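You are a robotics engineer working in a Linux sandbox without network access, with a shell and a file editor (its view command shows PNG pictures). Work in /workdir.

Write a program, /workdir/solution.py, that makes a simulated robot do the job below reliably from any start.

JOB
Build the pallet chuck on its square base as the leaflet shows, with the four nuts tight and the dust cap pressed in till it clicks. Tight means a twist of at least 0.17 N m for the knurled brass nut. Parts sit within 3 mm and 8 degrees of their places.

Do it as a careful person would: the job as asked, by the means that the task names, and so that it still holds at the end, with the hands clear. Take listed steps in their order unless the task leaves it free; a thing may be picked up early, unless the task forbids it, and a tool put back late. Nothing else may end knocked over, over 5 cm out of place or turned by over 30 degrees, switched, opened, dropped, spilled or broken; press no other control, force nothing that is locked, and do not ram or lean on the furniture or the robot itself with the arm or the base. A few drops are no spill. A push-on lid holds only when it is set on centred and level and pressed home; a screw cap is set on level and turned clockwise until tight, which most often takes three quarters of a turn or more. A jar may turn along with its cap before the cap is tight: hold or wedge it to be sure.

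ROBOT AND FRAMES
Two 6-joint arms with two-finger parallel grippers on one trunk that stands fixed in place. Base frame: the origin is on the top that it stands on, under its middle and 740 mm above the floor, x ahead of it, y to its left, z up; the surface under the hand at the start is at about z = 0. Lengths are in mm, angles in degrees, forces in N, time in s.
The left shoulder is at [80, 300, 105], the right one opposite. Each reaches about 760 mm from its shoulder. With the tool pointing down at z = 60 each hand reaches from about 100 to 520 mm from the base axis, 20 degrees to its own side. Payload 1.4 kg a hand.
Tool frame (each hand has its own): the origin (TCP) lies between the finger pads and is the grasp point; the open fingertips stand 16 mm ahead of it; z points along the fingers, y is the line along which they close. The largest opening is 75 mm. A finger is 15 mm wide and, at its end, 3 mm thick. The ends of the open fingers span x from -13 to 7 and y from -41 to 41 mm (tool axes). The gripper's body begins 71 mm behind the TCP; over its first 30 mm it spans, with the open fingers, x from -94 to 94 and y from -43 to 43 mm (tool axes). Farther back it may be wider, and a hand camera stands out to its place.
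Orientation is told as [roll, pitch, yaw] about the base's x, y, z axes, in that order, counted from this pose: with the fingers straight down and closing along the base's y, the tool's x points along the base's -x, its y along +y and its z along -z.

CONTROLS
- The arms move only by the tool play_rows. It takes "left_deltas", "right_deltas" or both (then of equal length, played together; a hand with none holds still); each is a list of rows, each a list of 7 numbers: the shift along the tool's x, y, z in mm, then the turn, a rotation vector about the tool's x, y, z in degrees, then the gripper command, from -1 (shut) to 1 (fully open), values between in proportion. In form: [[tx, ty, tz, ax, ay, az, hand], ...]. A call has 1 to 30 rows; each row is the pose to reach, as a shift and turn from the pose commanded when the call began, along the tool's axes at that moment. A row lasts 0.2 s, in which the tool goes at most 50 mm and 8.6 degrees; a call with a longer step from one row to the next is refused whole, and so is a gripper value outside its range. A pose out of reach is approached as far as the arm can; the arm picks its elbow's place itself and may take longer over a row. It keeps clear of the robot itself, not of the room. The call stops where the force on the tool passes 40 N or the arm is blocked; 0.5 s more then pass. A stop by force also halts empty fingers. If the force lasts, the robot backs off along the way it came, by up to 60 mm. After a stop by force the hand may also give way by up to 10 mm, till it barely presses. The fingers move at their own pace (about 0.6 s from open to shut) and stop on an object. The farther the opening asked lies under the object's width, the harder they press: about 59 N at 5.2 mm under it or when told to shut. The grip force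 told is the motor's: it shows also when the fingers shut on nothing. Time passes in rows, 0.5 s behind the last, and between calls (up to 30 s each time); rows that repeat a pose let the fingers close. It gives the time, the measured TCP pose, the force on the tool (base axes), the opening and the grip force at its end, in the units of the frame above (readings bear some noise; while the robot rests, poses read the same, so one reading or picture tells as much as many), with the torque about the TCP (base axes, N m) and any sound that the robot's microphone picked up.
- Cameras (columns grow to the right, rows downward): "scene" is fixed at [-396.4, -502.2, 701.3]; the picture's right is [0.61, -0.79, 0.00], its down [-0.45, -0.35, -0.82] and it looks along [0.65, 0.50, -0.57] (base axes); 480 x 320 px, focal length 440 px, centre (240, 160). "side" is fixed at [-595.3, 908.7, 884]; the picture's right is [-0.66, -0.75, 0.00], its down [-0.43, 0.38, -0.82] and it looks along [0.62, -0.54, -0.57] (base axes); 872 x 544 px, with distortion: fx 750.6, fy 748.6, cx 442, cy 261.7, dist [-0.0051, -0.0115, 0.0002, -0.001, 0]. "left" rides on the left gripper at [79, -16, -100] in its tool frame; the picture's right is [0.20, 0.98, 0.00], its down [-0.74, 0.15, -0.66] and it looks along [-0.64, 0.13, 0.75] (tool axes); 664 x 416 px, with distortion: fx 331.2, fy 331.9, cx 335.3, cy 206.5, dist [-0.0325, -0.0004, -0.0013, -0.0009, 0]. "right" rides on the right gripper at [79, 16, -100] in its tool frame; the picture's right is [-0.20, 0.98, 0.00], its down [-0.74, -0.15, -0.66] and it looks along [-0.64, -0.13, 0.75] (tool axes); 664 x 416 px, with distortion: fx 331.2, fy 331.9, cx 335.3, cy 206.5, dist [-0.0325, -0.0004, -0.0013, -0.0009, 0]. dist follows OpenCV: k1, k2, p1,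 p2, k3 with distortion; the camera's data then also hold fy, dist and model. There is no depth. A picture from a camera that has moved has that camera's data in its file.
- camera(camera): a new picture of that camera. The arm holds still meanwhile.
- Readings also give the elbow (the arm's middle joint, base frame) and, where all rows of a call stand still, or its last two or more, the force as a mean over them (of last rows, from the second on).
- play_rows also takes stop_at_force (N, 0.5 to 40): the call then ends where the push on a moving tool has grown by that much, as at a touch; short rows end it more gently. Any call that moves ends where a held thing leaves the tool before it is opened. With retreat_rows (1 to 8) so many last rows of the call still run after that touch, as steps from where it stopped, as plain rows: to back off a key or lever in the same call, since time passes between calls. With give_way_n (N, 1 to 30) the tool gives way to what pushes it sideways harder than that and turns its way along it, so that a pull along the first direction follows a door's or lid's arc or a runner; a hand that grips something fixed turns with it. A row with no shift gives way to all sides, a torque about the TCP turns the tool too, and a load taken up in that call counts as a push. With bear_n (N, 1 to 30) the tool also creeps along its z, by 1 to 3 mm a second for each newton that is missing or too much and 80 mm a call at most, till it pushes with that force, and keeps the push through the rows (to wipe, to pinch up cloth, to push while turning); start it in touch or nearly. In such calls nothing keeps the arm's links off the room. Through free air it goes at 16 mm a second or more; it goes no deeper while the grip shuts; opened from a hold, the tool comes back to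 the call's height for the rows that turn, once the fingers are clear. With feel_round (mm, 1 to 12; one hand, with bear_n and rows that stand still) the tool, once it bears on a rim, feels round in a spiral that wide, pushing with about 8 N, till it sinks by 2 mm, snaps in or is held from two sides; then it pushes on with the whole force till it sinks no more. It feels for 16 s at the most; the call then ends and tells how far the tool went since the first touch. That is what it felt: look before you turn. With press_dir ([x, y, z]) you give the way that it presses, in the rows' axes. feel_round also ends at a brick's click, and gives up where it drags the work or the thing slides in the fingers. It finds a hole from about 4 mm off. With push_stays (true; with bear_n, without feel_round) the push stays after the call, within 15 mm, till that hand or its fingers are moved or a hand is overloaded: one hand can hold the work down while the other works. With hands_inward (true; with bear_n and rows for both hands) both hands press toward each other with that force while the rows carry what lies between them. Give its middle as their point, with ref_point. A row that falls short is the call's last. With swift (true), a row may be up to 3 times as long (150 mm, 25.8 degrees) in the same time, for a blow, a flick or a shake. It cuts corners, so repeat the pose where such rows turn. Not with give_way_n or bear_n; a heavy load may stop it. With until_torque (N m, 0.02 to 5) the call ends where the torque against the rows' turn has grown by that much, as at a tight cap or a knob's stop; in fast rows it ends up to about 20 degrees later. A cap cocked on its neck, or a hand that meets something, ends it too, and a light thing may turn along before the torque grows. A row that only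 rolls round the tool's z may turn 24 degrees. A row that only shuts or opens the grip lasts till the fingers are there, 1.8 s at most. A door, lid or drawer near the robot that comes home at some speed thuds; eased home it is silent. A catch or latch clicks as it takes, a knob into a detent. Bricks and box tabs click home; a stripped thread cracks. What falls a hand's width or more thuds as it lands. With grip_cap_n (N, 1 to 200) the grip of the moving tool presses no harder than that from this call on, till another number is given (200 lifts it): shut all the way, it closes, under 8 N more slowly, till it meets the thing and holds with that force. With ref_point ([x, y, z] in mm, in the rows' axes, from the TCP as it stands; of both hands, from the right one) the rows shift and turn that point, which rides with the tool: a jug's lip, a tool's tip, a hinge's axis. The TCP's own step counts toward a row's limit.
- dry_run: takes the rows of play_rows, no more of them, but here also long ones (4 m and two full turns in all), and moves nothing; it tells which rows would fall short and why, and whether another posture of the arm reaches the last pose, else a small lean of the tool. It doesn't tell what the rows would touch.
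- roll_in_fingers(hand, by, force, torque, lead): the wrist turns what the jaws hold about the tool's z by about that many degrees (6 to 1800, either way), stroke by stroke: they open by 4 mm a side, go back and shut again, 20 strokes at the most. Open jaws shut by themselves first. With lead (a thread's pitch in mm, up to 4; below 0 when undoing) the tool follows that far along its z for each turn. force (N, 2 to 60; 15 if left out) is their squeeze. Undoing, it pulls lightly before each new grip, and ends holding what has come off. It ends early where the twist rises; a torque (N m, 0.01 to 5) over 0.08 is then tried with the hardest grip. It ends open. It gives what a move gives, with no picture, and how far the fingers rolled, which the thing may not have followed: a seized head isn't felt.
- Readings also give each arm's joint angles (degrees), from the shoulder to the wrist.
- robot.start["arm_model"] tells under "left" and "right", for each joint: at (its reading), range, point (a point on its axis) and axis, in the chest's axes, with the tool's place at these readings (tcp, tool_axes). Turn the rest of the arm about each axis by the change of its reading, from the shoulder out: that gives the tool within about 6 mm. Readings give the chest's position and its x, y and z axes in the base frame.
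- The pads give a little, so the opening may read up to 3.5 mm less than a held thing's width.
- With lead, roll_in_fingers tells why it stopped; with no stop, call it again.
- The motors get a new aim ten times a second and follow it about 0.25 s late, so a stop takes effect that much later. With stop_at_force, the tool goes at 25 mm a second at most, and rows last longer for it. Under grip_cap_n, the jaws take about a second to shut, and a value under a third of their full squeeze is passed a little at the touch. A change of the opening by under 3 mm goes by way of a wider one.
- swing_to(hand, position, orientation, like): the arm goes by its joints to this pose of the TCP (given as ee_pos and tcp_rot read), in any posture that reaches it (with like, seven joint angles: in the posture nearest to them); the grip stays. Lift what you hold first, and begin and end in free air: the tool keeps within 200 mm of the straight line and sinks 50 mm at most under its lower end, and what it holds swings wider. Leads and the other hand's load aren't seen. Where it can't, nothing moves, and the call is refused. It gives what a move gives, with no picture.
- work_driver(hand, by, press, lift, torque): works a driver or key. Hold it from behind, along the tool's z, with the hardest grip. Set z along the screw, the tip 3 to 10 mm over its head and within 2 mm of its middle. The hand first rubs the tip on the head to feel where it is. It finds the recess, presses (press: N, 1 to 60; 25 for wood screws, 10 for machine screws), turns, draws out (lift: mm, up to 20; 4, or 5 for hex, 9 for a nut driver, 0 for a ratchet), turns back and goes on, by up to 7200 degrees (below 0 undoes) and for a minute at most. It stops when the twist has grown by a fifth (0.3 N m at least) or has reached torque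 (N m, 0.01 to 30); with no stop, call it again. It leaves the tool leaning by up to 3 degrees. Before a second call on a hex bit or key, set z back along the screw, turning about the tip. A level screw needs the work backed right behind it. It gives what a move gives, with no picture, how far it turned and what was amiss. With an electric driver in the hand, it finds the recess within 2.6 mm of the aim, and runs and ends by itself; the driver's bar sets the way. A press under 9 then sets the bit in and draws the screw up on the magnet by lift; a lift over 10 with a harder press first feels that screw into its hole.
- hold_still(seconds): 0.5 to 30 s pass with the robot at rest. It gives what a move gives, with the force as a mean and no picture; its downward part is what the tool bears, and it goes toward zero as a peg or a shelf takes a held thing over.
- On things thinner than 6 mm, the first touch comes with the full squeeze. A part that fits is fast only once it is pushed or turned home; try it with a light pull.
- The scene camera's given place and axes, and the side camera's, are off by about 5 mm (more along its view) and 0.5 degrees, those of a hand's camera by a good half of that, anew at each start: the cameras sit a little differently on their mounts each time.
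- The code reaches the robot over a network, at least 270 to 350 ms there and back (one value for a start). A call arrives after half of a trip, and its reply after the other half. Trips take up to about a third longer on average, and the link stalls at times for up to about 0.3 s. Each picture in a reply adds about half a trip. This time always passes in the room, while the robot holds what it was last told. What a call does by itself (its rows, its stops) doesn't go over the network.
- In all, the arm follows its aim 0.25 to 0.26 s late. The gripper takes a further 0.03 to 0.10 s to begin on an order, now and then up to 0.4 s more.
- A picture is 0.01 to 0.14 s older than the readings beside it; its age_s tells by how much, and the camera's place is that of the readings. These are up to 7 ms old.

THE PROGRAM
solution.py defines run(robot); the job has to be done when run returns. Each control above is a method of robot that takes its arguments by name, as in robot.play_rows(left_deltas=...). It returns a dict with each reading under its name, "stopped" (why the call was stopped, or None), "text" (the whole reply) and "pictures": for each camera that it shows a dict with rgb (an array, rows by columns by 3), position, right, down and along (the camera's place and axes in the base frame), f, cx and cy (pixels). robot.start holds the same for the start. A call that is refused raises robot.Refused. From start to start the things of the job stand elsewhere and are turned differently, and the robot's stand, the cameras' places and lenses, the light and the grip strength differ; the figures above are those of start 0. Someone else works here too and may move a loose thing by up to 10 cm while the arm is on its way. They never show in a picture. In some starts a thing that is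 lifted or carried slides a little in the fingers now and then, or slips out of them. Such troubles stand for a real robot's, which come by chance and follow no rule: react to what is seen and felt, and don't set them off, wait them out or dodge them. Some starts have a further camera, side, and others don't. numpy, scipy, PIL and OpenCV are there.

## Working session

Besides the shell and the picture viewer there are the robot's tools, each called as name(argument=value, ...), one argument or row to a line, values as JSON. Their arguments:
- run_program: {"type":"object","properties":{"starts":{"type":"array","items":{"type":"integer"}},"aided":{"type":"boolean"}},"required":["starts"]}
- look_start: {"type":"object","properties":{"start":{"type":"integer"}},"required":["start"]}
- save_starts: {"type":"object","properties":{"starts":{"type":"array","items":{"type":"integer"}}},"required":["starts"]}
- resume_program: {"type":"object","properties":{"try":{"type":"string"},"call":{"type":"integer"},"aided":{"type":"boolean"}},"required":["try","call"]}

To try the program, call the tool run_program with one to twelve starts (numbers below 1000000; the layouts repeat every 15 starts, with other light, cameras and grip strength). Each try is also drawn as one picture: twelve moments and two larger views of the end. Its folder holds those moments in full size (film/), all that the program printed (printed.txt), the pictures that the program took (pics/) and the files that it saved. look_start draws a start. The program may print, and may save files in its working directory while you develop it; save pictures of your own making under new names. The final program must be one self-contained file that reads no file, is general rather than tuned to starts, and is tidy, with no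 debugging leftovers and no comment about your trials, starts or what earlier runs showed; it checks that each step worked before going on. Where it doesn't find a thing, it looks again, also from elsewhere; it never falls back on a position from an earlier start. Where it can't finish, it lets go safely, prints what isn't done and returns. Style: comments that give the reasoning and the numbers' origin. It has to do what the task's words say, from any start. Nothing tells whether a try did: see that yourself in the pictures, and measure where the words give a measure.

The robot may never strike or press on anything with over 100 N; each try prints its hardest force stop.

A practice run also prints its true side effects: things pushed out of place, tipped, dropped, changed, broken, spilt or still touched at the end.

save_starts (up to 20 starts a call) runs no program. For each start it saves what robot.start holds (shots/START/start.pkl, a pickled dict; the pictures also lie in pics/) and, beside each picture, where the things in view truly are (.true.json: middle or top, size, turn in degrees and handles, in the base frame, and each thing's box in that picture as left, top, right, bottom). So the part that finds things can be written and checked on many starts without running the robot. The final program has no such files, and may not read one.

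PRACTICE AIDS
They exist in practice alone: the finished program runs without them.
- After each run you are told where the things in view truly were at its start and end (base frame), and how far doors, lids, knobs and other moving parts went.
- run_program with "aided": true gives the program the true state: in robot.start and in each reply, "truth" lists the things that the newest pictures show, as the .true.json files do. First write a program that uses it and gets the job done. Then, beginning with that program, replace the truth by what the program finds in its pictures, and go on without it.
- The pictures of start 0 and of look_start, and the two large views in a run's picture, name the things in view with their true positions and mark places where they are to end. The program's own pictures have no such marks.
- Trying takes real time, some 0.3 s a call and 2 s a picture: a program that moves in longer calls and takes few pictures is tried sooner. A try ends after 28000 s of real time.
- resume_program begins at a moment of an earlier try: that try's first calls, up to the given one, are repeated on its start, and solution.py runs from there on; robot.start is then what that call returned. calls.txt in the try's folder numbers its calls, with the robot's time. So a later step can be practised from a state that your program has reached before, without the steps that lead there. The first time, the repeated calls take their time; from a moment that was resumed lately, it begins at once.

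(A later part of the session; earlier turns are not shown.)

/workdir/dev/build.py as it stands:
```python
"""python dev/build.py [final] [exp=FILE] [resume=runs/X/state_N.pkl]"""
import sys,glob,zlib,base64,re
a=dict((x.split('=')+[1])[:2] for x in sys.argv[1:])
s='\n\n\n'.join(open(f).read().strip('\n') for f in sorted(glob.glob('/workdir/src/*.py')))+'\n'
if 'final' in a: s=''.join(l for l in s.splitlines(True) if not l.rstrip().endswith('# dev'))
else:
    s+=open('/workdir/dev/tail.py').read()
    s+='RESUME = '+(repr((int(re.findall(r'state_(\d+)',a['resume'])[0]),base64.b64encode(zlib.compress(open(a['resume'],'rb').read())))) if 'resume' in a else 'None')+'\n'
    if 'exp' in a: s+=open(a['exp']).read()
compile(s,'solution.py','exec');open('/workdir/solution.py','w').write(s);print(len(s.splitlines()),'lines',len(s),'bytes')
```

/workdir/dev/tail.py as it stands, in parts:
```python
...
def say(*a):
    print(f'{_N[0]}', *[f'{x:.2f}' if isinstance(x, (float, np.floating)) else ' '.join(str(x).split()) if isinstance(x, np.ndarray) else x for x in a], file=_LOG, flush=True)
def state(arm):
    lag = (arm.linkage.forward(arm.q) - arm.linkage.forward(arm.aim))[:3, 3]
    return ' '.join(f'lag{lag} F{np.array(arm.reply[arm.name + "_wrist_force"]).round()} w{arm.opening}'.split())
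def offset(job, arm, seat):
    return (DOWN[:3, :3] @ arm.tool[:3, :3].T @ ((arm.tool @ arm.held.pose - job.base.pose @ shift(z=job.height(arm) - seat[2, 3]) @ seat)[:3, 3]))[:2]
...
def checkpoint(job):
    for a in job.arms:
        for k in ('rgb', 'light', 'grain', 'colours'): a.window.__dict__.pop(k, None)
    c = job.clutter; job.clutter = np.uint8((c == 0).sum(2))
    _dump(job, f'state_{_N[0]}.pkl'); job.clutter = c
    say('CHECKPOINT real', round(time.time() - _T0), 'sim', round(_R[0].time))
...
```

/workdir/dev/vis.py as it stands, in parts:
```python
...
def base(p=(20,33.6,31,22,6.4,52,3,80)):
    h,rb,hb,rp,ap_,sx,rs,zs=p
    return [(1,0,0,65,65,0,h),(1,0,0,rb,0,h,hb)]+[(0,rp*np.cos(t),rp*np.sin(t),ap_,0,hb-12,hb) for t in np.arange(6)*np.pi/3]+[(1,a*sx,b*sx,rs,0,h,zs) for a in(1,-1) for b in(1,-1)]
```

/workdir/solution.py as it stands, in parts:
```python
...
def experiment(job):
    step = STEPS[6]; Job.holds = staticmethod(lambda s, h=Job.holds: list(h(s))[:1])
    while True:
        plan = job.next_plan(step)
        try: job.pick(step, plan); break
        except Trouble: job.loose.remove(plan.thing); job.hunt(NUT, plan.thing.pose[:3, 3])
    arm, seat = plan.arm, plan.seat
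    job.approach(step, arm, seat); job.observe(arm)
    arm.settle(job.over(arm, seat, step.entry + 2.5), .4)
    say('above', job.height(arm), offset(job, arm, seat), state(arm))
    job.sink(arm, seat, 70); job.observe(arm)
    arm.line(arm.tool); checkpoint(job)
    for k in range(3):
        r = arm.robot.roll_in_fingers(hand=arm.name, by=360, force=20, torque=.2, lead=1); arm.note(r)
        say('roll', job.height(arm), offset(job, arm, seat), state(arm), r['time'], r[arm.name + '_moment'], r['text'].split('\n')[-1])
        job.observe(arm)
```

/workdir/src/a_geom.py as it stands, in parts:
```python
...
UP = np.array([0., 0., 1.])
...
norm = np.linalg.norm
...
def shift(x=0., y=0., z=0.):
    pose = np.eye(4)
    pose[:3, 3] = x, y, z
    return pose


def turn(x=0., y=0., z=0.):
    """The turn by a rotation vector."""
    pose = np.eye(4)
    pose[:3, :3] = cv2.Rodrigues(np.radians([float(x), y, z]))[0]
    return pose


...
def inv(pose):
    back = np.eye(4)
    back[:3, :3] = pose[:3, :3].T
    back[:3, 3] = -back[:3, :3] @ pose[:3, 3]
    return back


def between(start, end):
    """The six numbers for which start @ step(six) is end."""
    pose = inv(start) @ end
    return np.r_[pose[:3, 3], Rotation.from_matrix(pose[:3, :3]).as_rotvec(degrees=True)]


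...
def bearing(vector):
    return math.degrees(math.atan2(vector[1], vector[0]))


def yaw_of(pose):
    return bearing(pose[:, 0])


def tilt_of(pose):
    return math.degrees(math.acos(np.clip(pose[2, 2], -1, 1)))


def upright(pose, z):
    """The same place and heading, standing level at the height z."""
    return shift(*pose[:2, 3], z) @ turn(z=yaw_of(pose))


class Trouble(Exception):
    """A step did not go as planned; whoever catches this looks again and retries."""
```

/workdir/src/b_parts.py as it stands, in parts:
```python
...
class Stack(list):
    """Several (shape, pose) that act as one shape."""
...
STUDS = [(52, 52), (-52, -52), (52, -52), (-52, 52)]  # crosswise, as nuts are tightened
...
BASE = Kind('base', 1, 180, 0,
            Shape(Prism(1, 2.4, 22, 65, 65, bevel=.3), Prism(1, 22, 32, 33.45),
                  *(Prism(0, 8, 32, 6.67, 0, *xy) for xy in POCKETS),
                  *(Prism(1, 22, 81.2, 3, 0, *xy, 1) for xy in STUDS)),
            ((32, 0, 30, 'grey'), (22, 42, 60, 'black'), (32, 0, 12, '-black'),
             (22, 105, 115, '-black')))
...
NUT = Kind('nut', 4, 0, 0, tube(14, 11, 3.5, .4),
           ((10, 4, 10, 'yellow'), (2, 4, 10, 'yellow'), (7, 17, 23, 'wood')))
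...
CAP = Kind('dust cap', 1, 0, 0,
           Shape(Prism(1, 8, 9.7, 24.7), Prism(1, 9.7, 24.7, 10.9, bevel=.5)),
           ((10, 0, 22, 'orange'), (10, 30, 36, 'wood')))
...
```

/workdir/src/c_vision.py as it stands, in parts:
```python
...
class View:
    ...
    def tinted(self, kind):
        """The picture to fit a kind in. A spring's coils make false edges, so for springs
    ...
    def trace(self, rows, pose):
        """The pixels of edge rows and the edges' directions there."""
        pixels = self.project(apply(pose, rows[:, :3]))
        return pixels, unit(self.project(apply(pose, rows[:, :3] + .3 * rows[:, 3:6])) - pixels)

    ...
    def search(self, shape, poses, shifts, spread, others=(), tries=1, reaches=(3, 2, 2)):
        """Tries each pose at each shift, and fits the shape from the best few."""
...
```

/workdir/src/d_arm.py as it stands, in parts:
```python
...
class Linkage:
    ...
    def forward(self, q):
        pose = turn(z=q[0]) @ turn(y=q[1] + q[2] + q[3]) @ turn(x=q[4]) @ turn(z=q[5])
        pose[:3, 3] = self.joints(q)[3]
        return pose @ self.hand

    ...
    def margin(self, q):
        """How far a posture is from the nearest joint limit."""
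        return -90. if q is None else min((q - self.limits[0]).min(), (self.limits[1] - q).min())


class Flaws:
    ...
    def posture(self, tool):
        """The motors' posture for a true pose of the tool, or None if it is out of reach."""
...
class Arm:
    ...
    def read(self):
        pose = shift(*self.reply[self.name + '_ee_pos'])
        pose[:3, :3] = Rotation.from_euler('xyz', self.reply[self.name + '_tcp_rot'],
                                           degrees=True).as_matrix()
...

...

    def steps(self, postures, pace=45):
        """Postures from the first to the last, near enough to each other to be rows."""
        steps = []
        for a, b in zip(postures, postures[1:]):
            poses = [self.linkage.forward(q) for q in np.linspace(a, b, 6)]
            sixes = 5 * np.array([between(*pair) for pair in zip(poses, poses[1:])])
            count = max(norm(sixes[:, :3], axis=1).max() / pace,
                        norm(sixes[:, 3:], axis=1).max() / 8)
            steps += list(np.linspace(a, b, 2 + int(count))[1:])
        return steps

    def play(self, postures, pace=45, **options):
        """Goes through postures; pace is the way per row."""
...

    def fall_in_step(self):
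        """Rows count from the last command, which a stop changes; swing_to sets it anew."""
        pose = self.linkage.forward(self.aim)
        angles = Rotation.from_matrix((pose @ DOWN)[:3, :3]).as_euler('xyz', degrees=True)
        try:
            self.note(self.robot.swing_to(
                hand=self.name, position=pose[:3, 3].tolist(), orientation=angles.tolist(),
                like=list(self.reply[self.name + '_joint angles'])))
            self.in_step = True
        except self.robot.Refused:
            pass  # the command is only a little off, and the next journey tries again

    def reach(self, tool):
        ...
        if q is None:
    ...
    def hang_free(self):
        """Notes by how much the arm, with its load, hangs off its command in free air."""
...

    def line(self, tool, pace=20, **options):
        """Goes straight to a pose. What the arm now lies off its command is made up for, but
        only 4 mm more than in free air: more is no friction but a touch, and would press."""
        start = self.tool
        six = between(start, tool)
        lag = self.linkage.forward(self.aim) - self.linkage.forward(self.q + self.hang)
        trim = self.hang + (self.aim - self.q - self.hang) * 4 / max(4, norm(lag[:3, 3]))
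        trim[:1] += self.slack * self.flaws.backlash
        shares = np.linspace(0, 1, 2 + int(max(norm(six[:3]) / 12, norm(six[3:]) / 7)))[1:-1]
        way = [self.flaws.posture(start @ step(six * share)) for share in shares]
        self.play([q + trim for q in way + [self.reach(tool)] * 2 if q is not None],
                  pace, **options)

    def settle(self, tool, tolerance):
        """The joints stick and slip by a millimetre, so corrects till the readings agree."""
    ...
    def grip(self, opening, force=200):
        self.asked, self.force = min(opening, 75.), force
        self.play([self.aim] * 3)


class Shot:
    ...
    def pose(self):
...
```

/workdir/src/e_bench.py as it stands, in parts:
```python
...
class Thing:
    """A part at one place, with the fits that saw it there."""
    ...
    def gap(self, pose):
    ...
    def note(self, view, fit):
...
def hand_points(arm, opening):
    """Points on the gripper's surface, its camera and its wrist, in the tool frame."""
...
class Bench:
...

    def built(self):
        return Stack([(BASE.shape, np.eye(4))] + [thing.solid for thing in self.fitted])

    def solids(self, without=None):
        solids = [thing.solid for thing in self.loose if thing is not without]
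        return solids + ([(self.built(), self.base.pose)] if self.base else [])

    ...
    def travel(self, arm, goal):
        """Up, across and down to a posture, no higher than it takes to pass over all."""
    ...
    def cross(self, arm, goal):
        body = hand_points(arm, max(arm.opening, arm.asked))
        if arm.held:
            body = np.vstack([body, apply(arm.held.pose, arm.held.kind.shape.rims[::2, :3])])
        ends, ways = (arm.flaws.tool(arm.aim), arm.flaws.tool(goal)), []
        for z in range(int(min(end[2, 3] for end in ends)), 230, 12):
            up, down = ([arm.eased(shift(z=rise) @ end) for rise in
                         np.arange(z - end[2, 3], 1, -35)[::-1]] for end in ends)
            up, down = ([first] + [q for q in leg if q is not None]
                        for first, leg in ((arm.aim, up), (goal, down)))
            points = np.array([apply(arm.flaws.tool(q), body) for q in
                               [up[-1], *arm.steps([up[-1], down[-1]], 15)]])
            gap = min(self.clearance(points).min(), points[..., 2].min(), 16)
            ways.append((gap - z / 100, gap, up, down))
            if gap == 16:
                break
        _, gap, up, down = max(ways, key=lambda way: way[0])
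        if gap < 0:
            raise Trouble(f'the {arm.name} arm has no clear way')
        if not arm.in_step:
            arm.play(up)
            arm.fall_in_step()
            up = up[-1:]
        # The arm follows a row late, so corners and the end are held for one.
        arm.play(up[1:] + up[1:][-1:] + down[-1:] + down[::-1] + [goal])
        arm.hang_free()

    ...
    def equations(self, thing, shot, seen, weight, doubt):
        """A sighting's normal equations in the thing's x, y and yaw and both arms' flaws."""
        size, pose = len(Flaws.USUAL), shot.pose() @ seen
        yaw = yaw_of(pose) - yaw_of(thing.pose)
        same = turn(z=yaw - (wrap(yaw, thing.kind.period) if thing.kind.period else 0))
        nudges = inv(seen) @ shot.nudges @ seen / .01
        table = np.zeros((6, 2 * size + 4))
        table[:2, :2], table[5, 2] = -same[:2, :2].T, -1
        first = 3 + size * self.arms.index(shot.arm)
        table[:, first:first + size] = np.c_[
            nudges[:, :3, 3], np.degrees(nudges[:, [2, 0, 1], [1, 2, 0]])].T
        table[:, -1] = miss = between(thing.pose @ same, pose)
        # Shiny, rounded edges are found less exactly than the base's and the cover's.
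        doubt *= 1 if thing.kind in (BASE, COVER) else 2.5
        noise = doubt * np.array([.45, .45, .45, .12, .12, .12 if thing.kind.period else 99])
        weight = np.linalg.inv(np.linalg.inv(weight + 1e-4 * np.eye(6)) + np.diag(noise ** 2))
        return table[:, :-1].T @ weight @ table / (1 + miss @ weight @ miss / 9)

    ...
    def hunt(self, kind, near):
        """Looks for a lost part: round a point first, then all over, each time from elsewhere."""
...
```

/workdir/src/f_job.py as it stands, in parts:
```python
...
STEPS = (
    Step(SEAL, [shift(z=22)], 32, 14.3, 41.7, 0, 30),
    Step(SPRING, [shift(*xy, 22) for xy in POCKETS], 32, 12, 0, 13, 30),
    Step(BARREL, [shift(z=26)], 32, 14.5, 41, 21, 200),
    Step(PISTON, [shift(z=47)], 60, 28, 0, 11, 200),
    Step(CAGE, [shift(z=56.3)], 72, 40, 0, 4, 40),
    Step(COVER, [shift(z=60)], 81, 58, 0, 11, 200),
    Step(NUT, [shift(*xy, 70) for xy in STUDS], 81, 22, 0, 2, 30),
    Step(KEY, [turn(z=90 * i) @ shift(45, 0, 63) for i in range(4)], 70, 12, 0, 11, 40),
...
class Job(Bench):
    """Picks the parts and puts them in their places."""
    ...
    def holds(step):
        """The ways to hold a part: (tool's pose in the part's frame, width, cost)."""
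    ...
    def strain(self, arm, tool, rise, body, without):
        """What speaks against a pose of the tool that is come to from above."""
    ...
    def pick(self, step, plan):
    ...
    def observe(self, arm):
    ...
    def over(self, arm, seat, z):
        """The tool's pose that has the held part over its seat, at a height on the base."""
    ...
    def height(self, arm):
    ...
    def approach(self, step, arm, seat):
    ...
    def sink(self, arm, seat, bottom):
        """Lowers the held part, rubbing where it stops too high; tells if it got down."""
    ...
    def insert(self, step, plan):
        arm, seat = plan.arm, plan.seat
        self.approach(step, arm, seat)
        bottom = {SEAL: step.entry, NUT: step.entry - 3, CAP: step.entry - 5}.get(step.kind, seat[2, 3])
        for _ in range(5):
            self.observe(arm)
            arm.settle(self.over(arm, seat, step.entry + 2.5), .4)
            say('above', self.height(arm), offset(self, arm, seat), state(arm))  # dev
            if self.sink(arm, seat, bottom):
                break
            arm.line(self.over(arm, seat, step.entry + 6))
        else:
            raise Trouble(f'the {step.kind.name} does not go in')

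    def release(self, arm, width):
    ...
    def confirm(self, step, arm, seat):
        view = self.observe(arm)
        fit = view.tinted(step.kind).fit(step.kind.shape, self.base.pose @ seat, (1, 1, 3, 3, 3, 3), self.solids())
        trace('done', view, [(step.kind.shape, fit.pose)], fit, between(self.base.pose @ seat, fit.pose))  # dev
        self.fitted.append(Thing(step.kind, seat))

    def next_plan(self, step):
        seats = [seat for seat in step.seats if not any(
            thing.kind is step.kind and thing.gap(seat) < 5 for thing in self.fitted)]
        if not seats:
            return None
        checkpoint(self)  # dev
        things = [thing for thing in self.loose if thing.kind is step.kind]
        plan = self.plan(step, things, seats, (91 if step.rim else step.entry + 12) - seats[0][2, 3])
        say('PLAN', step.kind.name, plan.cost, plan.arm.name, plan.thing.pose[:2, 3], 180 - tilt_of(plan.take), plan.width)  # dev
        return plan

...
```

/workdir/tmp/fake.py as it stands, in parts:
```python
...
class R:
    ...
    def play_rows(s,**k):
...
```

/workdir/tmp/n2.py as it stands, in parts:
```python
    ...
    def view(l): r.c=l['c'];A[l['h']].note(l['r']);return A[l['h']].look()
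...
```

View /workdir/tmp/m.png

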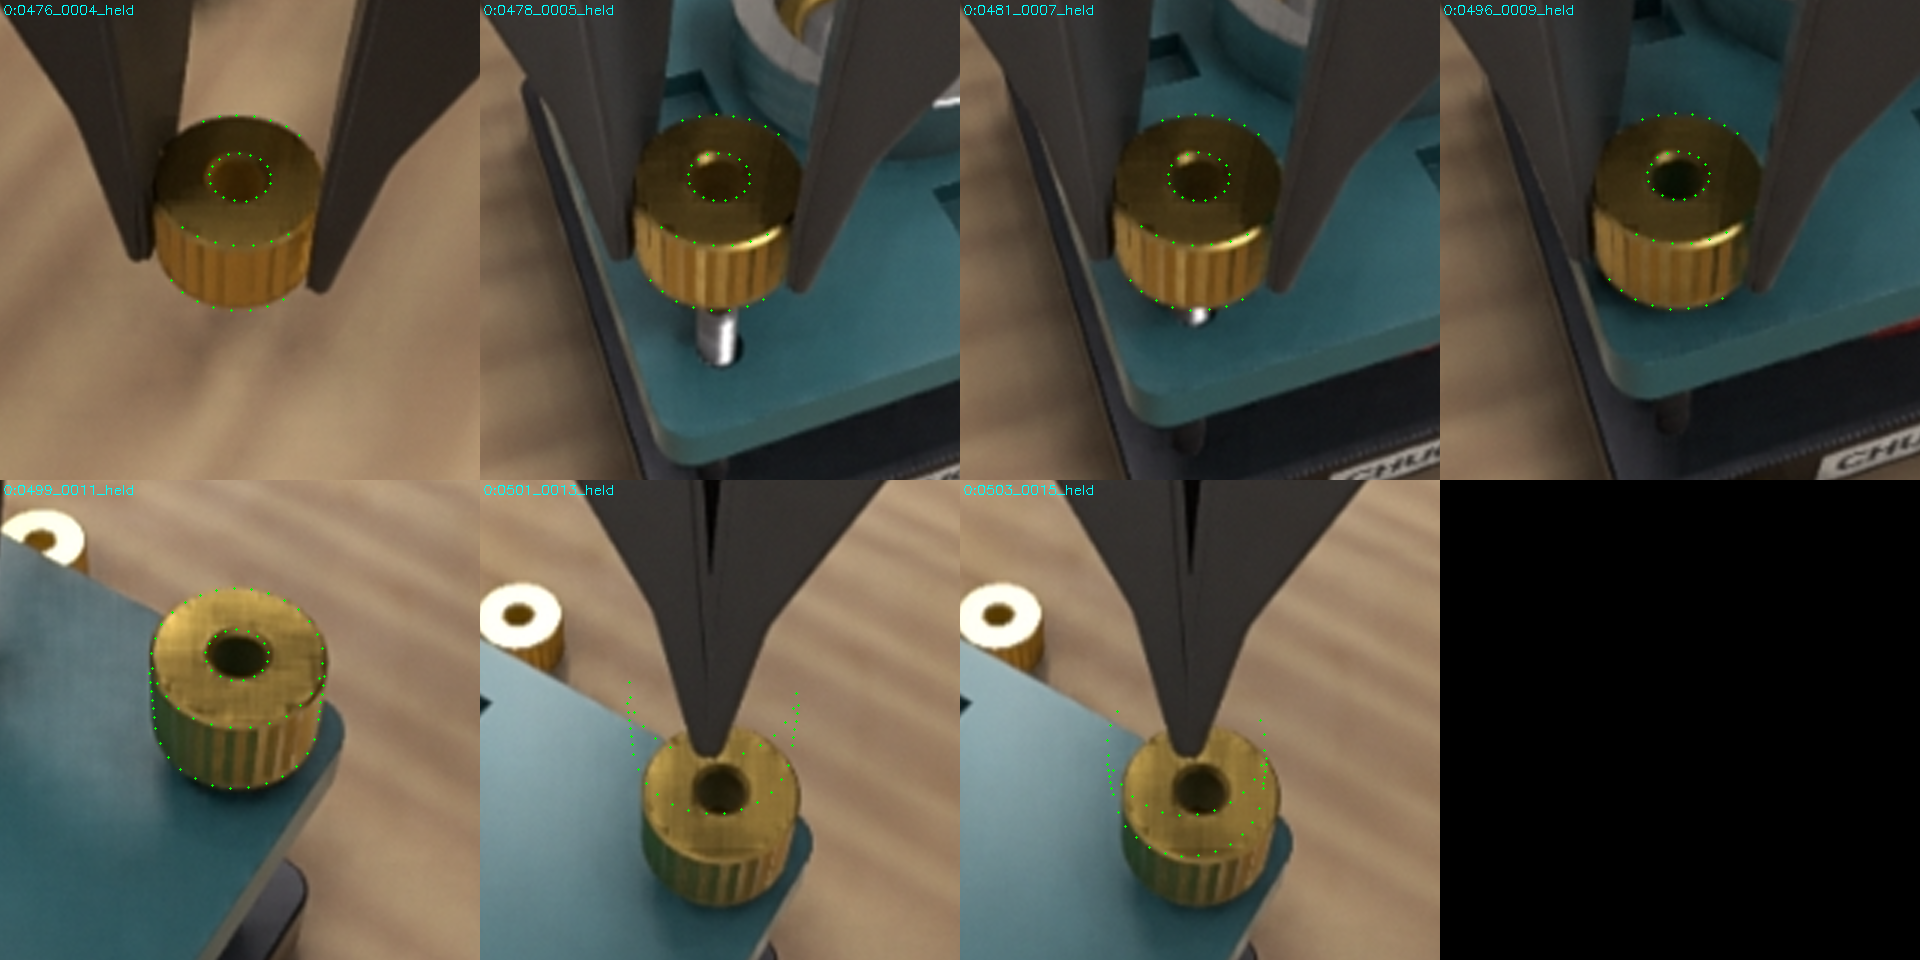

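```bash
cd /workdir
cat > tmp/x4.py <<'E'
def experiment(job):
    step = STEPS[6]; Job.holds = staticmethod(lambda s, h=Job.holds: list(h(s))[:1])
    job.loose = [t for t in job.loose if t.gap(shift(346, 243)) > 10]
    plan = job.next_plan(step); job.pick(step, plan)
    arm, seat = plan.arm, plan.seat
    job.approach(step, arm, seat); job.observe(arm)
    arm.settle(job.over(arm, seat, step.entry + 2.5), .4)
    job.sink(arm, seat, 75.5); job.observe(arm)
    hold = inv(arm.held.pose); z = job.height(arm); arm.held = None
    def tool(a, z): return job.base.pose @ shift(*seat[:2, 3], z) @ turn(z=a) @ hold
    a = yaw_of(seat); ok = lambda a: (q := arm.flaws.posture(tool(a, 77))) is not None and arm.linkage.margin(q) > 4
    lo = hi = a
    while ok(lo - 4): lo -= 4
    while ok(hi + 4): hi += 4
    say('range', lo - a, hi - a)
    def swing(a, b, z): arm.play([arm.reach(tool(t, z)) for t in np.linspace(a, b, 2 + int(abs(a - b) / 7.8))[1:]])
    def M(): return np.array(arm.reply[arm.name + '_moment']) * 100
    for k in range(16):
        for b in np.linspace(a, lo, 3)[1:]:
            swing(a, b, z - 2.5); a = b
            say('stroke', k, arm.force, 'M', M(), 'rolllag', (arm.q - arm.aim)[5], state(arm), arm.robot.time)
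        tight = abs(M()[2]) > 15
        arm.grip(38); view = job.observe(arm)
        fit = view.search(NUT.shape, [job.base.pose @ shift(*seat[:2, 3], z)], np.arange(-3, 2, .5)[:, None] * UP, (.1, .1, 3, .3, .3, .01))
        z = (inv(job.base.pose) @ fit.pose)[2, 3]; trace('nut', view, [(NUT.shape, fit.pose)], fit, z)
        swing(lo, hi, z); a = hi
        job.F = getattr(job, 'F', 15) * (1.5 if tight else 1)
        if job.F > 90: break
        arm.grip(0, job.F)
E
python dev/build.py exp=tmp/x4.py resume=runs/009_start0/state_459.pkl
```

```text
1389 lines 192640 bytes
```

resume_program(
  try="009_start0",
  call=459,
)

```text
start 0: the program ran to its end; ended at 795 s after 2 calls; force stops 0; side effects: none; picture: runs/012_start0/film.png
truly, at the start (base frame, mm): square chuck base middle [332.0, 98.0, 41.0], turned -91.0 degrees; yellow die spring middle [188.0, 47.0, 13.0], turned -55.0 degrees; yellow die spring middle [77.0, 147.0, 13.0], turned -102.0 degrees; yellow die spring middle [117.0, 111.0, 13.0], turned -55.0 degrees; yellow die spring middle [359.0, 386.0, 13.0], turned -73.0 degrees; yellow die spring middle [470.0, 451.0, 13.0], turned -109.0 degrees; yellow die spring middle [455.0, 87.0, 13.0], turned -1.0 degrees; red seal middle [181.0, 436.0, 14.0], turned -92.0 degrees; chuck barrel middle [433.0, 233.0, 17.0], turned -95.0 degrees; steel piston middle [468.0, 378.0, 13.0], turned -98.0 degrees; brass ball cage middle [402.0, 556.0, 9.0], turned -68.0 degrees; teal chuck cover middle [422.0, -79.0, 13.0], turned -96.0 degrees; steel key block middle [144.0, 4.0, 14.0], turned 21.0 degrees; steel key block middle [229.0, -130.0, 14.0], turned -128.0 degrees; steel key block middle [181.0, -208.0, 14.0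], turned 63.0 degrees; steel key block middle [305.0, -119.0, 14.0], turned 90.0 degrees
truly, at the end (base frame, mm): square chuck base middle [332.0, 98.0, 41.0], turned -91.0 degrees; red seal middle [338.0, 98.0, 24.0], turned -179.0 degrees; chuck barrel middle [339.0, 98.0, 43.0], turned -161.0 degrees; steel piston middle [339.0, 98.0, 59.0], turned -137.0 degrees; brass ball cage middle [339.0, 98.0, 66.0], turned -134.0 degrees; teal chuck cover middle [338.0, 97.0, 73.0], turned -91.0 degrees; steel key block middle [144.0, 4.0, 14.0], turned 21.0 degrees; steel key block middle [229.0, -130.0, 14.0], turned -128.0 degrees; steel key block middle [181.0, -208.0, 14.0], turned 63.0 degrees; steel key block middle [305.0, -119.0, 14.0], turned 90.0 degrees; knurled brass nut middle [230.0, 65.0, 7.0], turned 89.0 degrees; knurled brass nut middle [345.0, 243.0, 7.0], turned -52.0 degrees; knurled brass nut middle [304.0, -51.0, 7.0], turned -28.0 degrees; knurled brass nut middle [87.0, -49.0, 7.0], turned -50.0 degrees; orange dust cap middle [258.0, -375.0, 13.0], turned -1.0 degrees; key rack middle [400.0, -230.0, 6.0], turned -90.0 degrees
  File "solution.py", line 1364, in experiment
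    plan = job.next_plan(step); job.pick(step, plan)
                                ~~~~~~~~^^^^^^^^^^^^
  File "solution.py", line 1156, in pick
    raise Trouble(f'the {kind.name} is not where it was')
<run_path>.Trouble: the nut is not where it was
```

```bash
cd /workdir; grep -vE " (base|pick|held) " runs/012_start0/log.txt | cut -c1-230
```

```text
459 CHECKPOINT real 2 sim 0
459 PLAN nut 2.22 left [181.3 -63.5] 0.00 22
461 Traceback (most recent call last):
  File "solution.py", line 1353, in run
    (globals().get('experiment') or Job.build)(job)
    ~~~~~~~~~~~~~~~~~~~~~~~~~~~~~~~~~~~~~~~~~~^^^^^
  File "solution.py", line 1364, in experiment
    plan = job.next_plan(step); job.pick(step, plan)
                                ~~~~~~~~^^^^^^^^^^^^
  File "solution.py", line 1156, in pick
    raise Trouble(f'the {kind.name} is not where it was')
<run_path>.Trouble: the nut is not where it was

461 END real 9 sim 794
```

```bash
cd /workdir && python - <<'E'
p='/workdir/tmp/x4.py';s=open(p).read()
s=s.replace("""    job.loose = [t for t in job.loose if t.gap(shift(346, 243)) > 10]
    plan = job.next_plan(step); job.pick(step, plan)
""","""    while True:
        plan = job.next_plan(step)
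        try: job.pick(step, plan); break
        except Trouble: job.loose.remove(plan.thing); job.hunt(NUT, plan.thing.pose[:3, 3])
""")
open(p,'w').write(s)
E
python dev/build.py exp=tmp/x4.py resume=runs/009_start0/state_459.pkl
```

```text
1391 lines 192701 bytes
```

resume_program(
  try="009_start0",
  call=459,
)

```text
start 0: the program ran to its end; ended at 1142 s after 132 calls; force stops 0; side effects: pc nut3 is still touched; picture: runs/013_start0/film.png
truly, at the start (base frame, mm): square chuck base middle [332.0, 98.0, 41.0], turned -91.0 degrees; yellow die spring middle [188.0, 47.0, 13.0], turned -55.0 degrees; yellow die spring middle [77.0, 147.0, 13.0], turned -102.0 degrees; yellow die spring middle [117.0, 111.0, 13.0], turned -55.0 degrees; yellow die spring middle [359.0, 386.0, 13.0], turned -73.0 degrees; yellow die spring middle [470.0, 451.0, 13.0], turned -109.0 degrees; yellow die spring middle [455.0, 87.0, 13.0], turned -1.0 degrees; red seal middle [181.0, 436.0, 14.0], turned -92.0 degrees; chuck barrel middle [433.0, 233.0, 17.0], turned -95.0 degrees; steel piston middle [468.0, 378.0, 13.0], turned -98.0 degrees; brass ball cage middle [402.0, 556.0, 9.0], turned -68.0 degrees; teal chuck cover middle [422.0, -79.0, 13.0], turned -96.0 degrees; steel key block middle [144.0, 4.0, 14.0], turned 21.0 degrees; steel key block middle [229.0, -130.0, 14.0], turned -128.0 degrees; steel key block middle [181.0, -208.0, 14.0], turned 63.0 degrees; steel key block middle [305.0, -119.0, 14.0], turned 90.0 degrees
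truly, at the end (base frame, mm): square chuck base middle [332.0, 98.0, 41.0], turned -91.0 degrees; red seal middle [339.0, 98.0, 24.0], turned -179.0 degrees; chuck barrel middle [339.0, 97.0, 43.0], turned -161.0 degrees; steel piston middle [339.0, 98.0, 59.0], turned -137.0 degrees; brass ball cage middle [339.0, 98.0, 66.0], turned -134.0 degrees; teal chuck cover middle [338.0, 98.0, 78.0], turned -92.0 degrees; steel key block middle [144.0, 4.0, 14.0], turned 21.0 degrees; steel key block middle [229.0, -130.0, 14.0], turned -128.0 degrees; steel key block middle [181.0, -208.0, 14.0], turned 63.0 degrees; steel key block middle [305.0, -119.0, 14.0], turned 90.0 degrees; knurled brass nut middle [230.0, 65.0, 7.0], turned 89.0 degrees; knurled brass nut middle [438.0, 229.0, 7.0], turned -40.0 degrees; knurled brass nut middle [304.0, -51.0, 7.0], turned -28.0 degrees; knurled brass nut middle [288.0, 151.0, 75.0], turned 80.0 degrees; orange dust cap middle [258.0, -375.0, 13.0], turned -1.0 degrees; spring rack middle [265.0, 270.0, 6.0], turned -90.0 degrees
^^^^^^^^^^^^^^^^^^^^^^^^^^^^^^^
  File "solution.py", line 700, in play
    raise Trouble(f'the {self.name} arm stopped short: {reply["stopped"]}')
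<run_path>.Trouble: the left arm stopped short: stopped in row 15 (left hand): the held thing left the tool; the commanded pose is now the measured one
```

```bash
cd /workdir; grep -vE " (base|pick|held) " runs/013_start0/log.txt | cut -c1-230
```

```text
459 CHECKPOINT real 1 sim 0
459 PLAN nut 1.91 left [346.1 243.5] 0.00 22
467 FOUND nut 1.38 [438.5 228.8]
467 CHECKPOINT real 23 sim 804
467 PLAN nut 2.22 left [181.3 -63.5] 0.00 22
474 grip [-0.6 -0.5 -0.2 0. -0.1 0.2] lag[-0.2 -1.8 3.6] F[-0. -0. 1.] w21.0
488 down 80.83 [-1. -0.3] lag[-0.6 -1.3 0.2] F[ 2. -2. 0.] w21.0
489 down 78.25 [-0.2 1. ] lag[-0.3 -0.2 1.6] F[-1. 0. 0.] w21.0
490 down 75.95 [0.4 0.4] lag[-0.1 -0.5 3.3] F[ 1. -1. 1.] w21.0
491 range -124.00 120.00
492 stroke 0 30 M [-6. -2. 7.] rolllag 0.40 lag[ 0.8 -0.4 2.2] F[ 2. -2. 1.] w21.0 842.60
493 stroke 0 30 M [-13. -2. 3.] rolllag 0.55 lag[1.5 0.4 1.7] F[-0. -2. 1.] w21.0 845.10
495 nut 0.72 1.00 74.76
499 stroke 1 15 M [-15. 0. 4.] rolllag 0.27 lag[-0.4 -0.7 2.7] F[-1. 1. 1.] w21.3 862.60
500 stroke 1 15 M [-5. 12. 7.] rolllag 0.81 lag[0.2 0.2 2.2] F[ 3. -4. 2.] w21.0 866.60
502 nut 0.75 1.00 74.09
506 stroke 2 15 M [-7. 2. 3.] rolllag 0.53 lag[-0.5 0. 2.6] F[-1. 1. 2.] w21.1 883.90
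507 stroke 2 15 M [-12. -8. 5.] rolllag 0.24 lag[1.2 0.8 1.9] F[ 1. -0. 1.] w21.1 888.00
509 nut 0.68 1.00 73.46
513 stroke 3 15 M [-7. -6. 2.] rolllag 0.48 lag[ 1. -1.1 2. ] F[ 2. -3. 1.] w21.0 905.10
514 stroke 3 15 M [-9. -4. 6.] rolllag 0.72 lag[-0.5 -0.2 1.2] F[ 0. -1. 1.] w21.0 909.20
516 nut 0.71 1.00 72.85
520 stroke 4 15 M [ 4. -1. 7.] rolllag 0.48 lag[-0.4 -0.8 1.9] F[-4. 3. -0.] w21.2 926.40
521 stroke 4 15 M [-11. -13. 6.] rolllag 0.40 lag[0.1 0.1 1.4] F[-0. -1. 1.] w21.2 930.50
523 nut 0.75 1.00 72.12
527 stroke 5 15 M [-12. -7. 8.] rolllag 0.26 lag[-0. -0.1 2.2] F[-4. 3. 1.] w21.2 947.80
528 stroke 5 15 M [-8. -8. 6.] rolllag 0.62 lag[0.4 0.4 1.5] F[-1. 1. 0.] w21.2 951.80
530 nut 0.77 1.00 71.41
534 stroke 6 15 M [-2. 0. 4.] rolllag 0.61 lag[-0.7 0. 2.3] F[1. 0. 2.] w20.8 968.90
535 stroke 6 15 M [-15. -8. 1.] rolllag 0.70 lag[0.8 0.4 1.7] F[-0. -1. 0.] w20.8 972.90
537 nut 0.75 1.00 70.76
541 stroke 7 15 M [ 5. -20. 6.] rolllag 0.50 lag[-0.3 0.3 2.8] F[-4. 2. -0.] w20.9 990.00
542 stroke 7 15 M [-2. 1. 7.] rolllag 0.48 lag[0.7 0.3 2.2] F[ 2. -1. 2.] w20.9 994.10
544 nut 0.75 1.00 70.15
548 stroke 8 15 M [-8. 9. 6.] rolllag 0.22 lag[ 0.3 -0.3 2.7] F[ 3. -1. 3.] w20.7 1011.30
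549 stroke 8 15 M [ 4. -9. 7.] rolllag 0.33 lag[0.5 0.6 2.1] F[ 2. -2. 3.] w20.7 1015.50
551 nut 0.75 1.00 69.32
555 stroke 9 15 M [-15. 0. 3.] rolllag 0.60 lag[ 0.2 -1. 2. ] F[-1. 2. 1.] w20.8 1032.60
556 stroke 9 15 M [ 6. 15. 13.] rolllag 0.93 lag[-1. -0.8 1.6] F[ 3. -4. 2.] w20.8 1036.70
558 nut 0.69 1.00 68.69
562 stroke 10 15 M [-17. -4. 9.] rolllag 0.58 lag[-0.1 0.1 2.1] F[-2. 3. 0.] w21.1 1053.70
563 stroke 10 15 M [-6. 7. 13.] rolllag 0.92 lag[0.8 0.5 1.9] F[ 3. -3. 0.] w21.1 1057.80
565 nut 0.67 1.00 67.40
569 stroke 11 15 M [ 10. -11. 16.] rolllag 1.17 lag[ 0.6 -0.5 1.9] F[-3. 1. -0.] w20.8 1075.20
570 stroke 11 15 M [-14. -2. 10.] rolllag 1.18 lag[ 0. -0.1 1.4] F[ 1. -2. 2.] w20.9 1079.20
572 nut 0.56 0.95 67.51
576 stroke 12 15 M [12. -5. 14.] rolllag 1.13 lag[ 0.6 -1.5 1.6] F[-2. 0. 1.] w20.8 1096.40
577 stroke 12 15 M [-10. -2. 9.] rolllag 1.12 lag[-0.1 -0.8 0.9] F[ 1. -1. 1.] w20.9 1100.40
579 nut 0.31 0.89 69.50
583 stroke 13 15 M [ 4. -5. 24.] rolllag 1.46 lag[ 0.4 -1.7 1.1] F[-0. 0. 2.] w20.9 1117.30
584 stroke 13 15 M [ 0. -6. 22.] rolllag 1.33 lag[-0.2 -0.3 0.7] F[ 2. -4. 0.] w20.7 1121.40
586 nut 0.72 1.00 67.11
590 stroke 14 22.50 M [-2. 7. 28.] rolllag 1.73 lag[ 0.2 -1.3 2.7] F[ 2. -1. 2.] w21.0 1138.10
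591 Traceback (most recent call last):
  File "solution.py", line 1353, in run
    (globals().get('experiment') or Job.build)(job)
    ~~~~~~~~~~~~~~~~~~~~~~~~~~~~~~~~~~~~~~~~~~^^^^^
  File "solution.py", line 1382, in experiment
    swing(a, b, z - 2.5); a = b
    ~~~~~^^^^^^^^^^^^^^^
  File "solution.py", line 1378, in swing
    def swing(a, b, z): arm.play([arm.reach(tool(t, z)) for t in np.linspace(a, b, 2 + int(abs(a - b) / 7.8))[1:]])
                        ~~~~~~~~^^^^^^^^^^^^^^^^^^^^^^^^^^^^^^^^^^^^^^^^^^^^^^^^^^^^^^^^^^^^^^^^^^^^^^^^^^^^^^^^^^^
  File "solution.py", line 700, in play
    raise Trouble(f'the {self.name} arm stopped short: {reply["stopped"]}')

591 END real 821 sim 1142
```

```bash
cd /workdir
python - <<'E'
p='/workdir/src/d_arm.py';s=open(p).read()
a=s.index("    def steps(self");b=s.index("    def fall_in_step(self")
s=s[:a]+'''    def steps(self, postures, pace=45, sweep=8):
        """Postures from the first to the last, near enough to each other to be rows."""
        steps = []
        for a, b in zip(postures, postures[1:]):
            poses = [self.linkage.forward(q) for q in np.linspace(a, b, 6)]
            sixes = 5 * np.array([between(*pair) for pair in zip(poses, poses[1:])])
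            count = max(norm(sixes[:, :3], axis=1).max() / pace,
                        norm(sixes[:, 3:], axis=1).max() / sweep)
            steps += list(np.linspace(a, b, 2 + int(count))[1:])
        return steps

    def play(self, postures, pace=45, swift=False):
        """Goes through postures; pace is the way per row."""
        steps = self.steps([self.aim, *postures], pace, 25 if swift else 8)
        for begin in range(0, len(steps), 30):
            start, some = self.linkage.forward(self.aim), steps[begin:begin + 30]
            rows = [[*map(float, between(start, self.linkage.forward(q))),
                     float(self.asked / 37.5 - 1)] for q in some]
            try:
                reply = self.robot.play_rows(**{self.name + '_deltas': rows},
                                             grip_cap_n=self.force, swift=swift)
            except self.robot.Refused as refusal:
                raise Trouble(f'a move was refused: {refusal}') from None
            self.aim = some[-1]
            self.note(reply)
            if reply['stopped'] or 'out of reach' in reply['text']:
                self.aim, self.in_step = self.q, False
                raise Trouble(f'the {self.name} arm stopped short: {reply["stopped"]}')

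'''+s[b:]
s=s.replace("def line(self, tool, pace=20, **options):","def line(self, tool, pace=20):").replace("""if q is not None],
                  pace, **options)""","""if q is not None], pace)""")
s=s.replace("        self.play([self.aim] * 3)\n","        self.play([self.aim])\n")
open(p,'w').write(s)
p='/workdir/src/e_bench.py';s=open(p).read()
s=s.replace("""    def built(self):
        return Stack([(BASE.shape, np.eye(4))] + [thing.solid for thing in self.fitted])
""","""    def built(self, without=None):
        return Stack([(BASE.shape, np.eye(4))]
                     + [thing.solid for thing in self.fitted if thing is not without])
""").replace("[(self.built(), self.base.pose)] if self.base","[(self.built(without), self.base.pose)] if self.base")
s=s.replace("([first] + [q for q in leg","([end] + [q for q in leg").replace("for first, leg in","for end, leg in").replace("first = 3 + size","column = 3 + size").replace("first:first + size","column:column + size")
open(p,'w').write(s)
p='/workdir/src/f_job.py';s=open(p).read()
s=s.replace("NUT: step.entry - 3, CAP: step.entry - 5","CAP: step.entry - 4").replace("[shift(*xy, 70) for xy in STUDS]","[shift(*xy, 75.6) for xy in STUDS]")
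s=s.replace("""        view = self.observe(arm)
        fit = view.tinted(step.kind).fit(step.kind.shape, self.base.pose @ seat, (1, 1, 3, 3, 3, 3), self.solids())
""","""        self.fitted.append(Thing(step.kind, seat))
        view = self.observe(arm)
        fit = view.tinted(step.kind).fit(step.kind.shape, self.base.pose @ seat, (1, 1, 3, 3, 3, 3), self.solids(self.fitted[-1]))
""").replace("""  # dev
        self.fitted.append(Thing(step.kind, seat))
""","""  # dev
""")
s=s.replace('''    def next_plan(self''','''    def stroke(self, nut):
        """The longest clockwise stroke round a nut: the arm, and its tool's poses on the nut."""
        strokes = []
        for arm in self.arms:
            body, pose = hand_points(arm, 36), self.base.pose @ upright(nut.pose, 70)
            ahead = bearing(pose[:3, 3] - arm.linkage.foot) - yaw_of(pose)
            for hold, _, cost in self.holds(STEPS[6]):
                takes = []
                for yaw in range(120, -121, -12):
                    take = turn(z=ahead + yaw) @ hold
                    takes = takes + [take] if self.strain(arm, pose @ take, 26, body, nut) < 8 else []
                    strokes.append((cost - len(takes), arm, takes))
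        return min(strokes, key=first)[1:]

    def see_nut(self, arm, nut):
        """Measures how high a nut is on its stud."""
        view = self.observe(arm)
        fit = view.search(NUT.shape, [self.base.pose @ upright(nut.pose, 69)],
                          np.arange(0, 9, .4)[:, None] * UP, (.1, .1, 3, .3, .3, .01), self.solids(nut))
        nut.pose = upright(nut.pose, (inv(self.base.pose) @ fit.pose)[2, 3])
        trace('nut', view, [(NUT.shape, fit.pose)], fit, nut.pose[2, 3], arm.robot.time)  # dev

    def reach_nut(self, nut):
        arm, takes = self.stroke(nut)
        say('STROKE', arm.name, len(takes), 180 - tilt_of(takes[0]))  # dev
        arm.asked, arm.force = 36, 200
        self.travel(arm, arm.reach(shift(z=20) @ self.base.pose @ nut.pose @ takes[0]))
        self.see_nut(arm, nut)
        arm.settle(self.base.pose @ nut.pose @ takes[0], 1.2)
        return arm, takes

    def run_down(self, nut):
        arm, takes = self.reach_nut(nut)
        for count in range(1, 60):
            left = round((nut.pose[2, 3] - 70.2) * 30)
            if left < 4:
                break
            some = takes[:left + 1]
            way = [arm.reach(shift(z=-2) @ self.base.pose @ nut.pose @ take) for take in some[:-1:2] + some[-1:]]
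            arm.asked, arm.force = 0, 20
            arm.play(way + way[-1:], swift=True)
            say('stroke', np.array(arm.reply[arm.name + '_moment']) * 100, state(arm), arm.robot.time)  # dev
            nut.pose = shift(z=-(len(some) - 1) / 30) @ nut.pose
            way = [arm.reach(self.base.pose @ nut.pose @ take) for take in some[:-1:2]]
            arm.asked, arm.force = 36, 200
            arm.play([arm.aim] + way[::-1], swift=True)
            if count % 3 == 0 or nut.pose[2, 3] < 70.4:
                self.see_nut(arm, nut)
        arm.line(shift(z=22) @ arm.tool)

    def tighten(self, nut, force=20, torque=.3):
        arm, takes = self.reach_nut(nut)
        arm.grip(0, force)
        for i, take in enumerate(takes[1:]):
            arm.play([arm.reach(self.base.pose @ nut.pose @ take)])
            say('twist', force, i, np.array(arm.reply[arm.name + '_moment']) * 100, (arm.q - arm.aim)[5], state(arm))  # dev
            if arm.reply[arm.name + '_moment'][2] > torque:
                break
        arm.play([arm.q])
        arm.grip(36)
        arm.line(shift(z=22) @ arm.tool)

    def next_plan(self''')
open(p,'w').write(s)
E
cat > tmp/x5.py <<'E'
def experiment(job):
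    def do(step):
        while plan := job.next_plan(step):
            try: job.pick(step, plan)
            except Trouble as t: say(t); job.loose.remove(plan.thing); job.hunt(step.kind, plan.thing.pose[:3, 3]); continue
            job.insert(step, plan)
            if step.kind is CAP:
                arm = plan.arm
                for k in range(12):
                    arm.hang_free(); arm.line(job.over(arm, plan.seat, job.height(arm) - 3), 3)
                    say('press', job.height(arm), offset(job, arm, plan.seat), state(arm), {k: v for k, v in arm.reply.items() if 'sound' in k or 'hear' in k})
                    if arm.reply[arm.name + '_wrist_force'][2] > 28: break
            job.release(plan.arm, plan.width); job.confirm(step, plan.arm, plan.seat)
    do(STEPS[6]); checkpoint(job)
    nuts = [t for t in job.fitted if t.kind is NUT]; nuts.sort(key=lambda t: t.pose[0, 3] * t.pose[1, 3])
    for nut in nuts: job.run_down(nut); checkpoint(job)
    for nut in nuts * 2:
        try: job.tighten(nut)
        except Trouble as t: say(t); [a.grip(40) for a in job.arms]
    do(STEPS[7]); do(STEPS[8]); checkpoint(job)
E
python dev/build.py exp=tmp/x5.py resume=runs/009_start0/state_459.pkl
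```

```text
1440 lines 195152 bytes
```

resume_program(
  try="009_start0",
  call=459,
)

```text
start 0: the program did not end by itself; ended at 26573 s after 16407 calls; force stops 0; side effects: none; picture: runs/014_start0/film.png
truly, at the start (base frame, mm): square chuck base middle [332.0, 98.0, 41.0], turned -91.0 degrees; yellow die spring middle [188.0, 47.0, 13.0], turned -55.0 degrees; yellow die spring middle [77.0, 147.0, 13.0], turned -102.0 degrees; yellow die spring middle [117.0, 111.0, 13.0], turned -55.0 degrees; yellow die spring middle [359.0, 386.0, 13.0], turned -73.0 degrees; yellow die spring middle [470.0, 451.0, 13.0], turned -109.0 degrees; yellow die spring middle [455.0, 87.0, 13.0], turned -1.0 degrees; red seal middle [181.0, 436.0, 14.0], turned -92.0 degrees; chuck barrel middle [433.0, 233.0, 17.0], turned -95.0 degrees; steel piston middle [468.0, 378.0, 13.0], turned -98.0 degrees; brass ball cage middle [402.0, 556.0, 9.0], turned -68.0 degrees; teal chuck cover middle [422.0, -79.0, 13.0], turned -96.0 degrees; steel key block middle [144.0, 4.0, 14.0], turned 21.0 degrees; steel key block middle [229.0, -130.0, 14.0], turned -128.0 degrees; steel key block middle [181.0, -208.0, 14.0], turned 63.0 degrees; steel key block middle [305.0, -119.0, 14.0], turned 90.0 degrees
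truly, at the end (base frame, mm): square chuck base middle [332.0, 98.0, 41.0], turned -92.0 degrees; red seal middle [339.0, 98.0, 24.0], turned -180.0 degrees; chuck barrel middle [339.0, 98.0, 43.0], turned -162.0 degrees; steel piston middle [339.0, 98.0, 59.0], turned -138.0 degrees; brass ball cage middle [339.0, 98.0, 66.0], turned -134.0 degrees; teal chuck cover middle [338.0, 97.0, 73.0], turned -92.0 degrees; steel key block middle [337.0, 52.0, 77.0], turned 89.0 degrees; steel key block middle [293.0, 98.0, 77.0], turned -1.0 degrees; steel key block middle [339.0, 142.0, 78.0], turned 88.0 degrees; steel key block middle [383.0, 96.0, 78.0], turned 178.0 degrees; knurled brass nut middle [389.0, 44.0, 77.0], turned -4.0 degrees; knurled brass nut middle [285.0, 47.0, 77.0], turned 129.0 degrees; knurled brass nut middle [392.0, 148.0, 78.0], turned -176.0 degrees; knurled brass nut middle [288.0, 151.0, 77.0], turned 7.0 degrees; orange dust cap middle [258.0, -375.0, 13.0], turned -1.0 degrees; seal rest middle [181.0, 436.0, 6.0], turned -93.0 degrees
```

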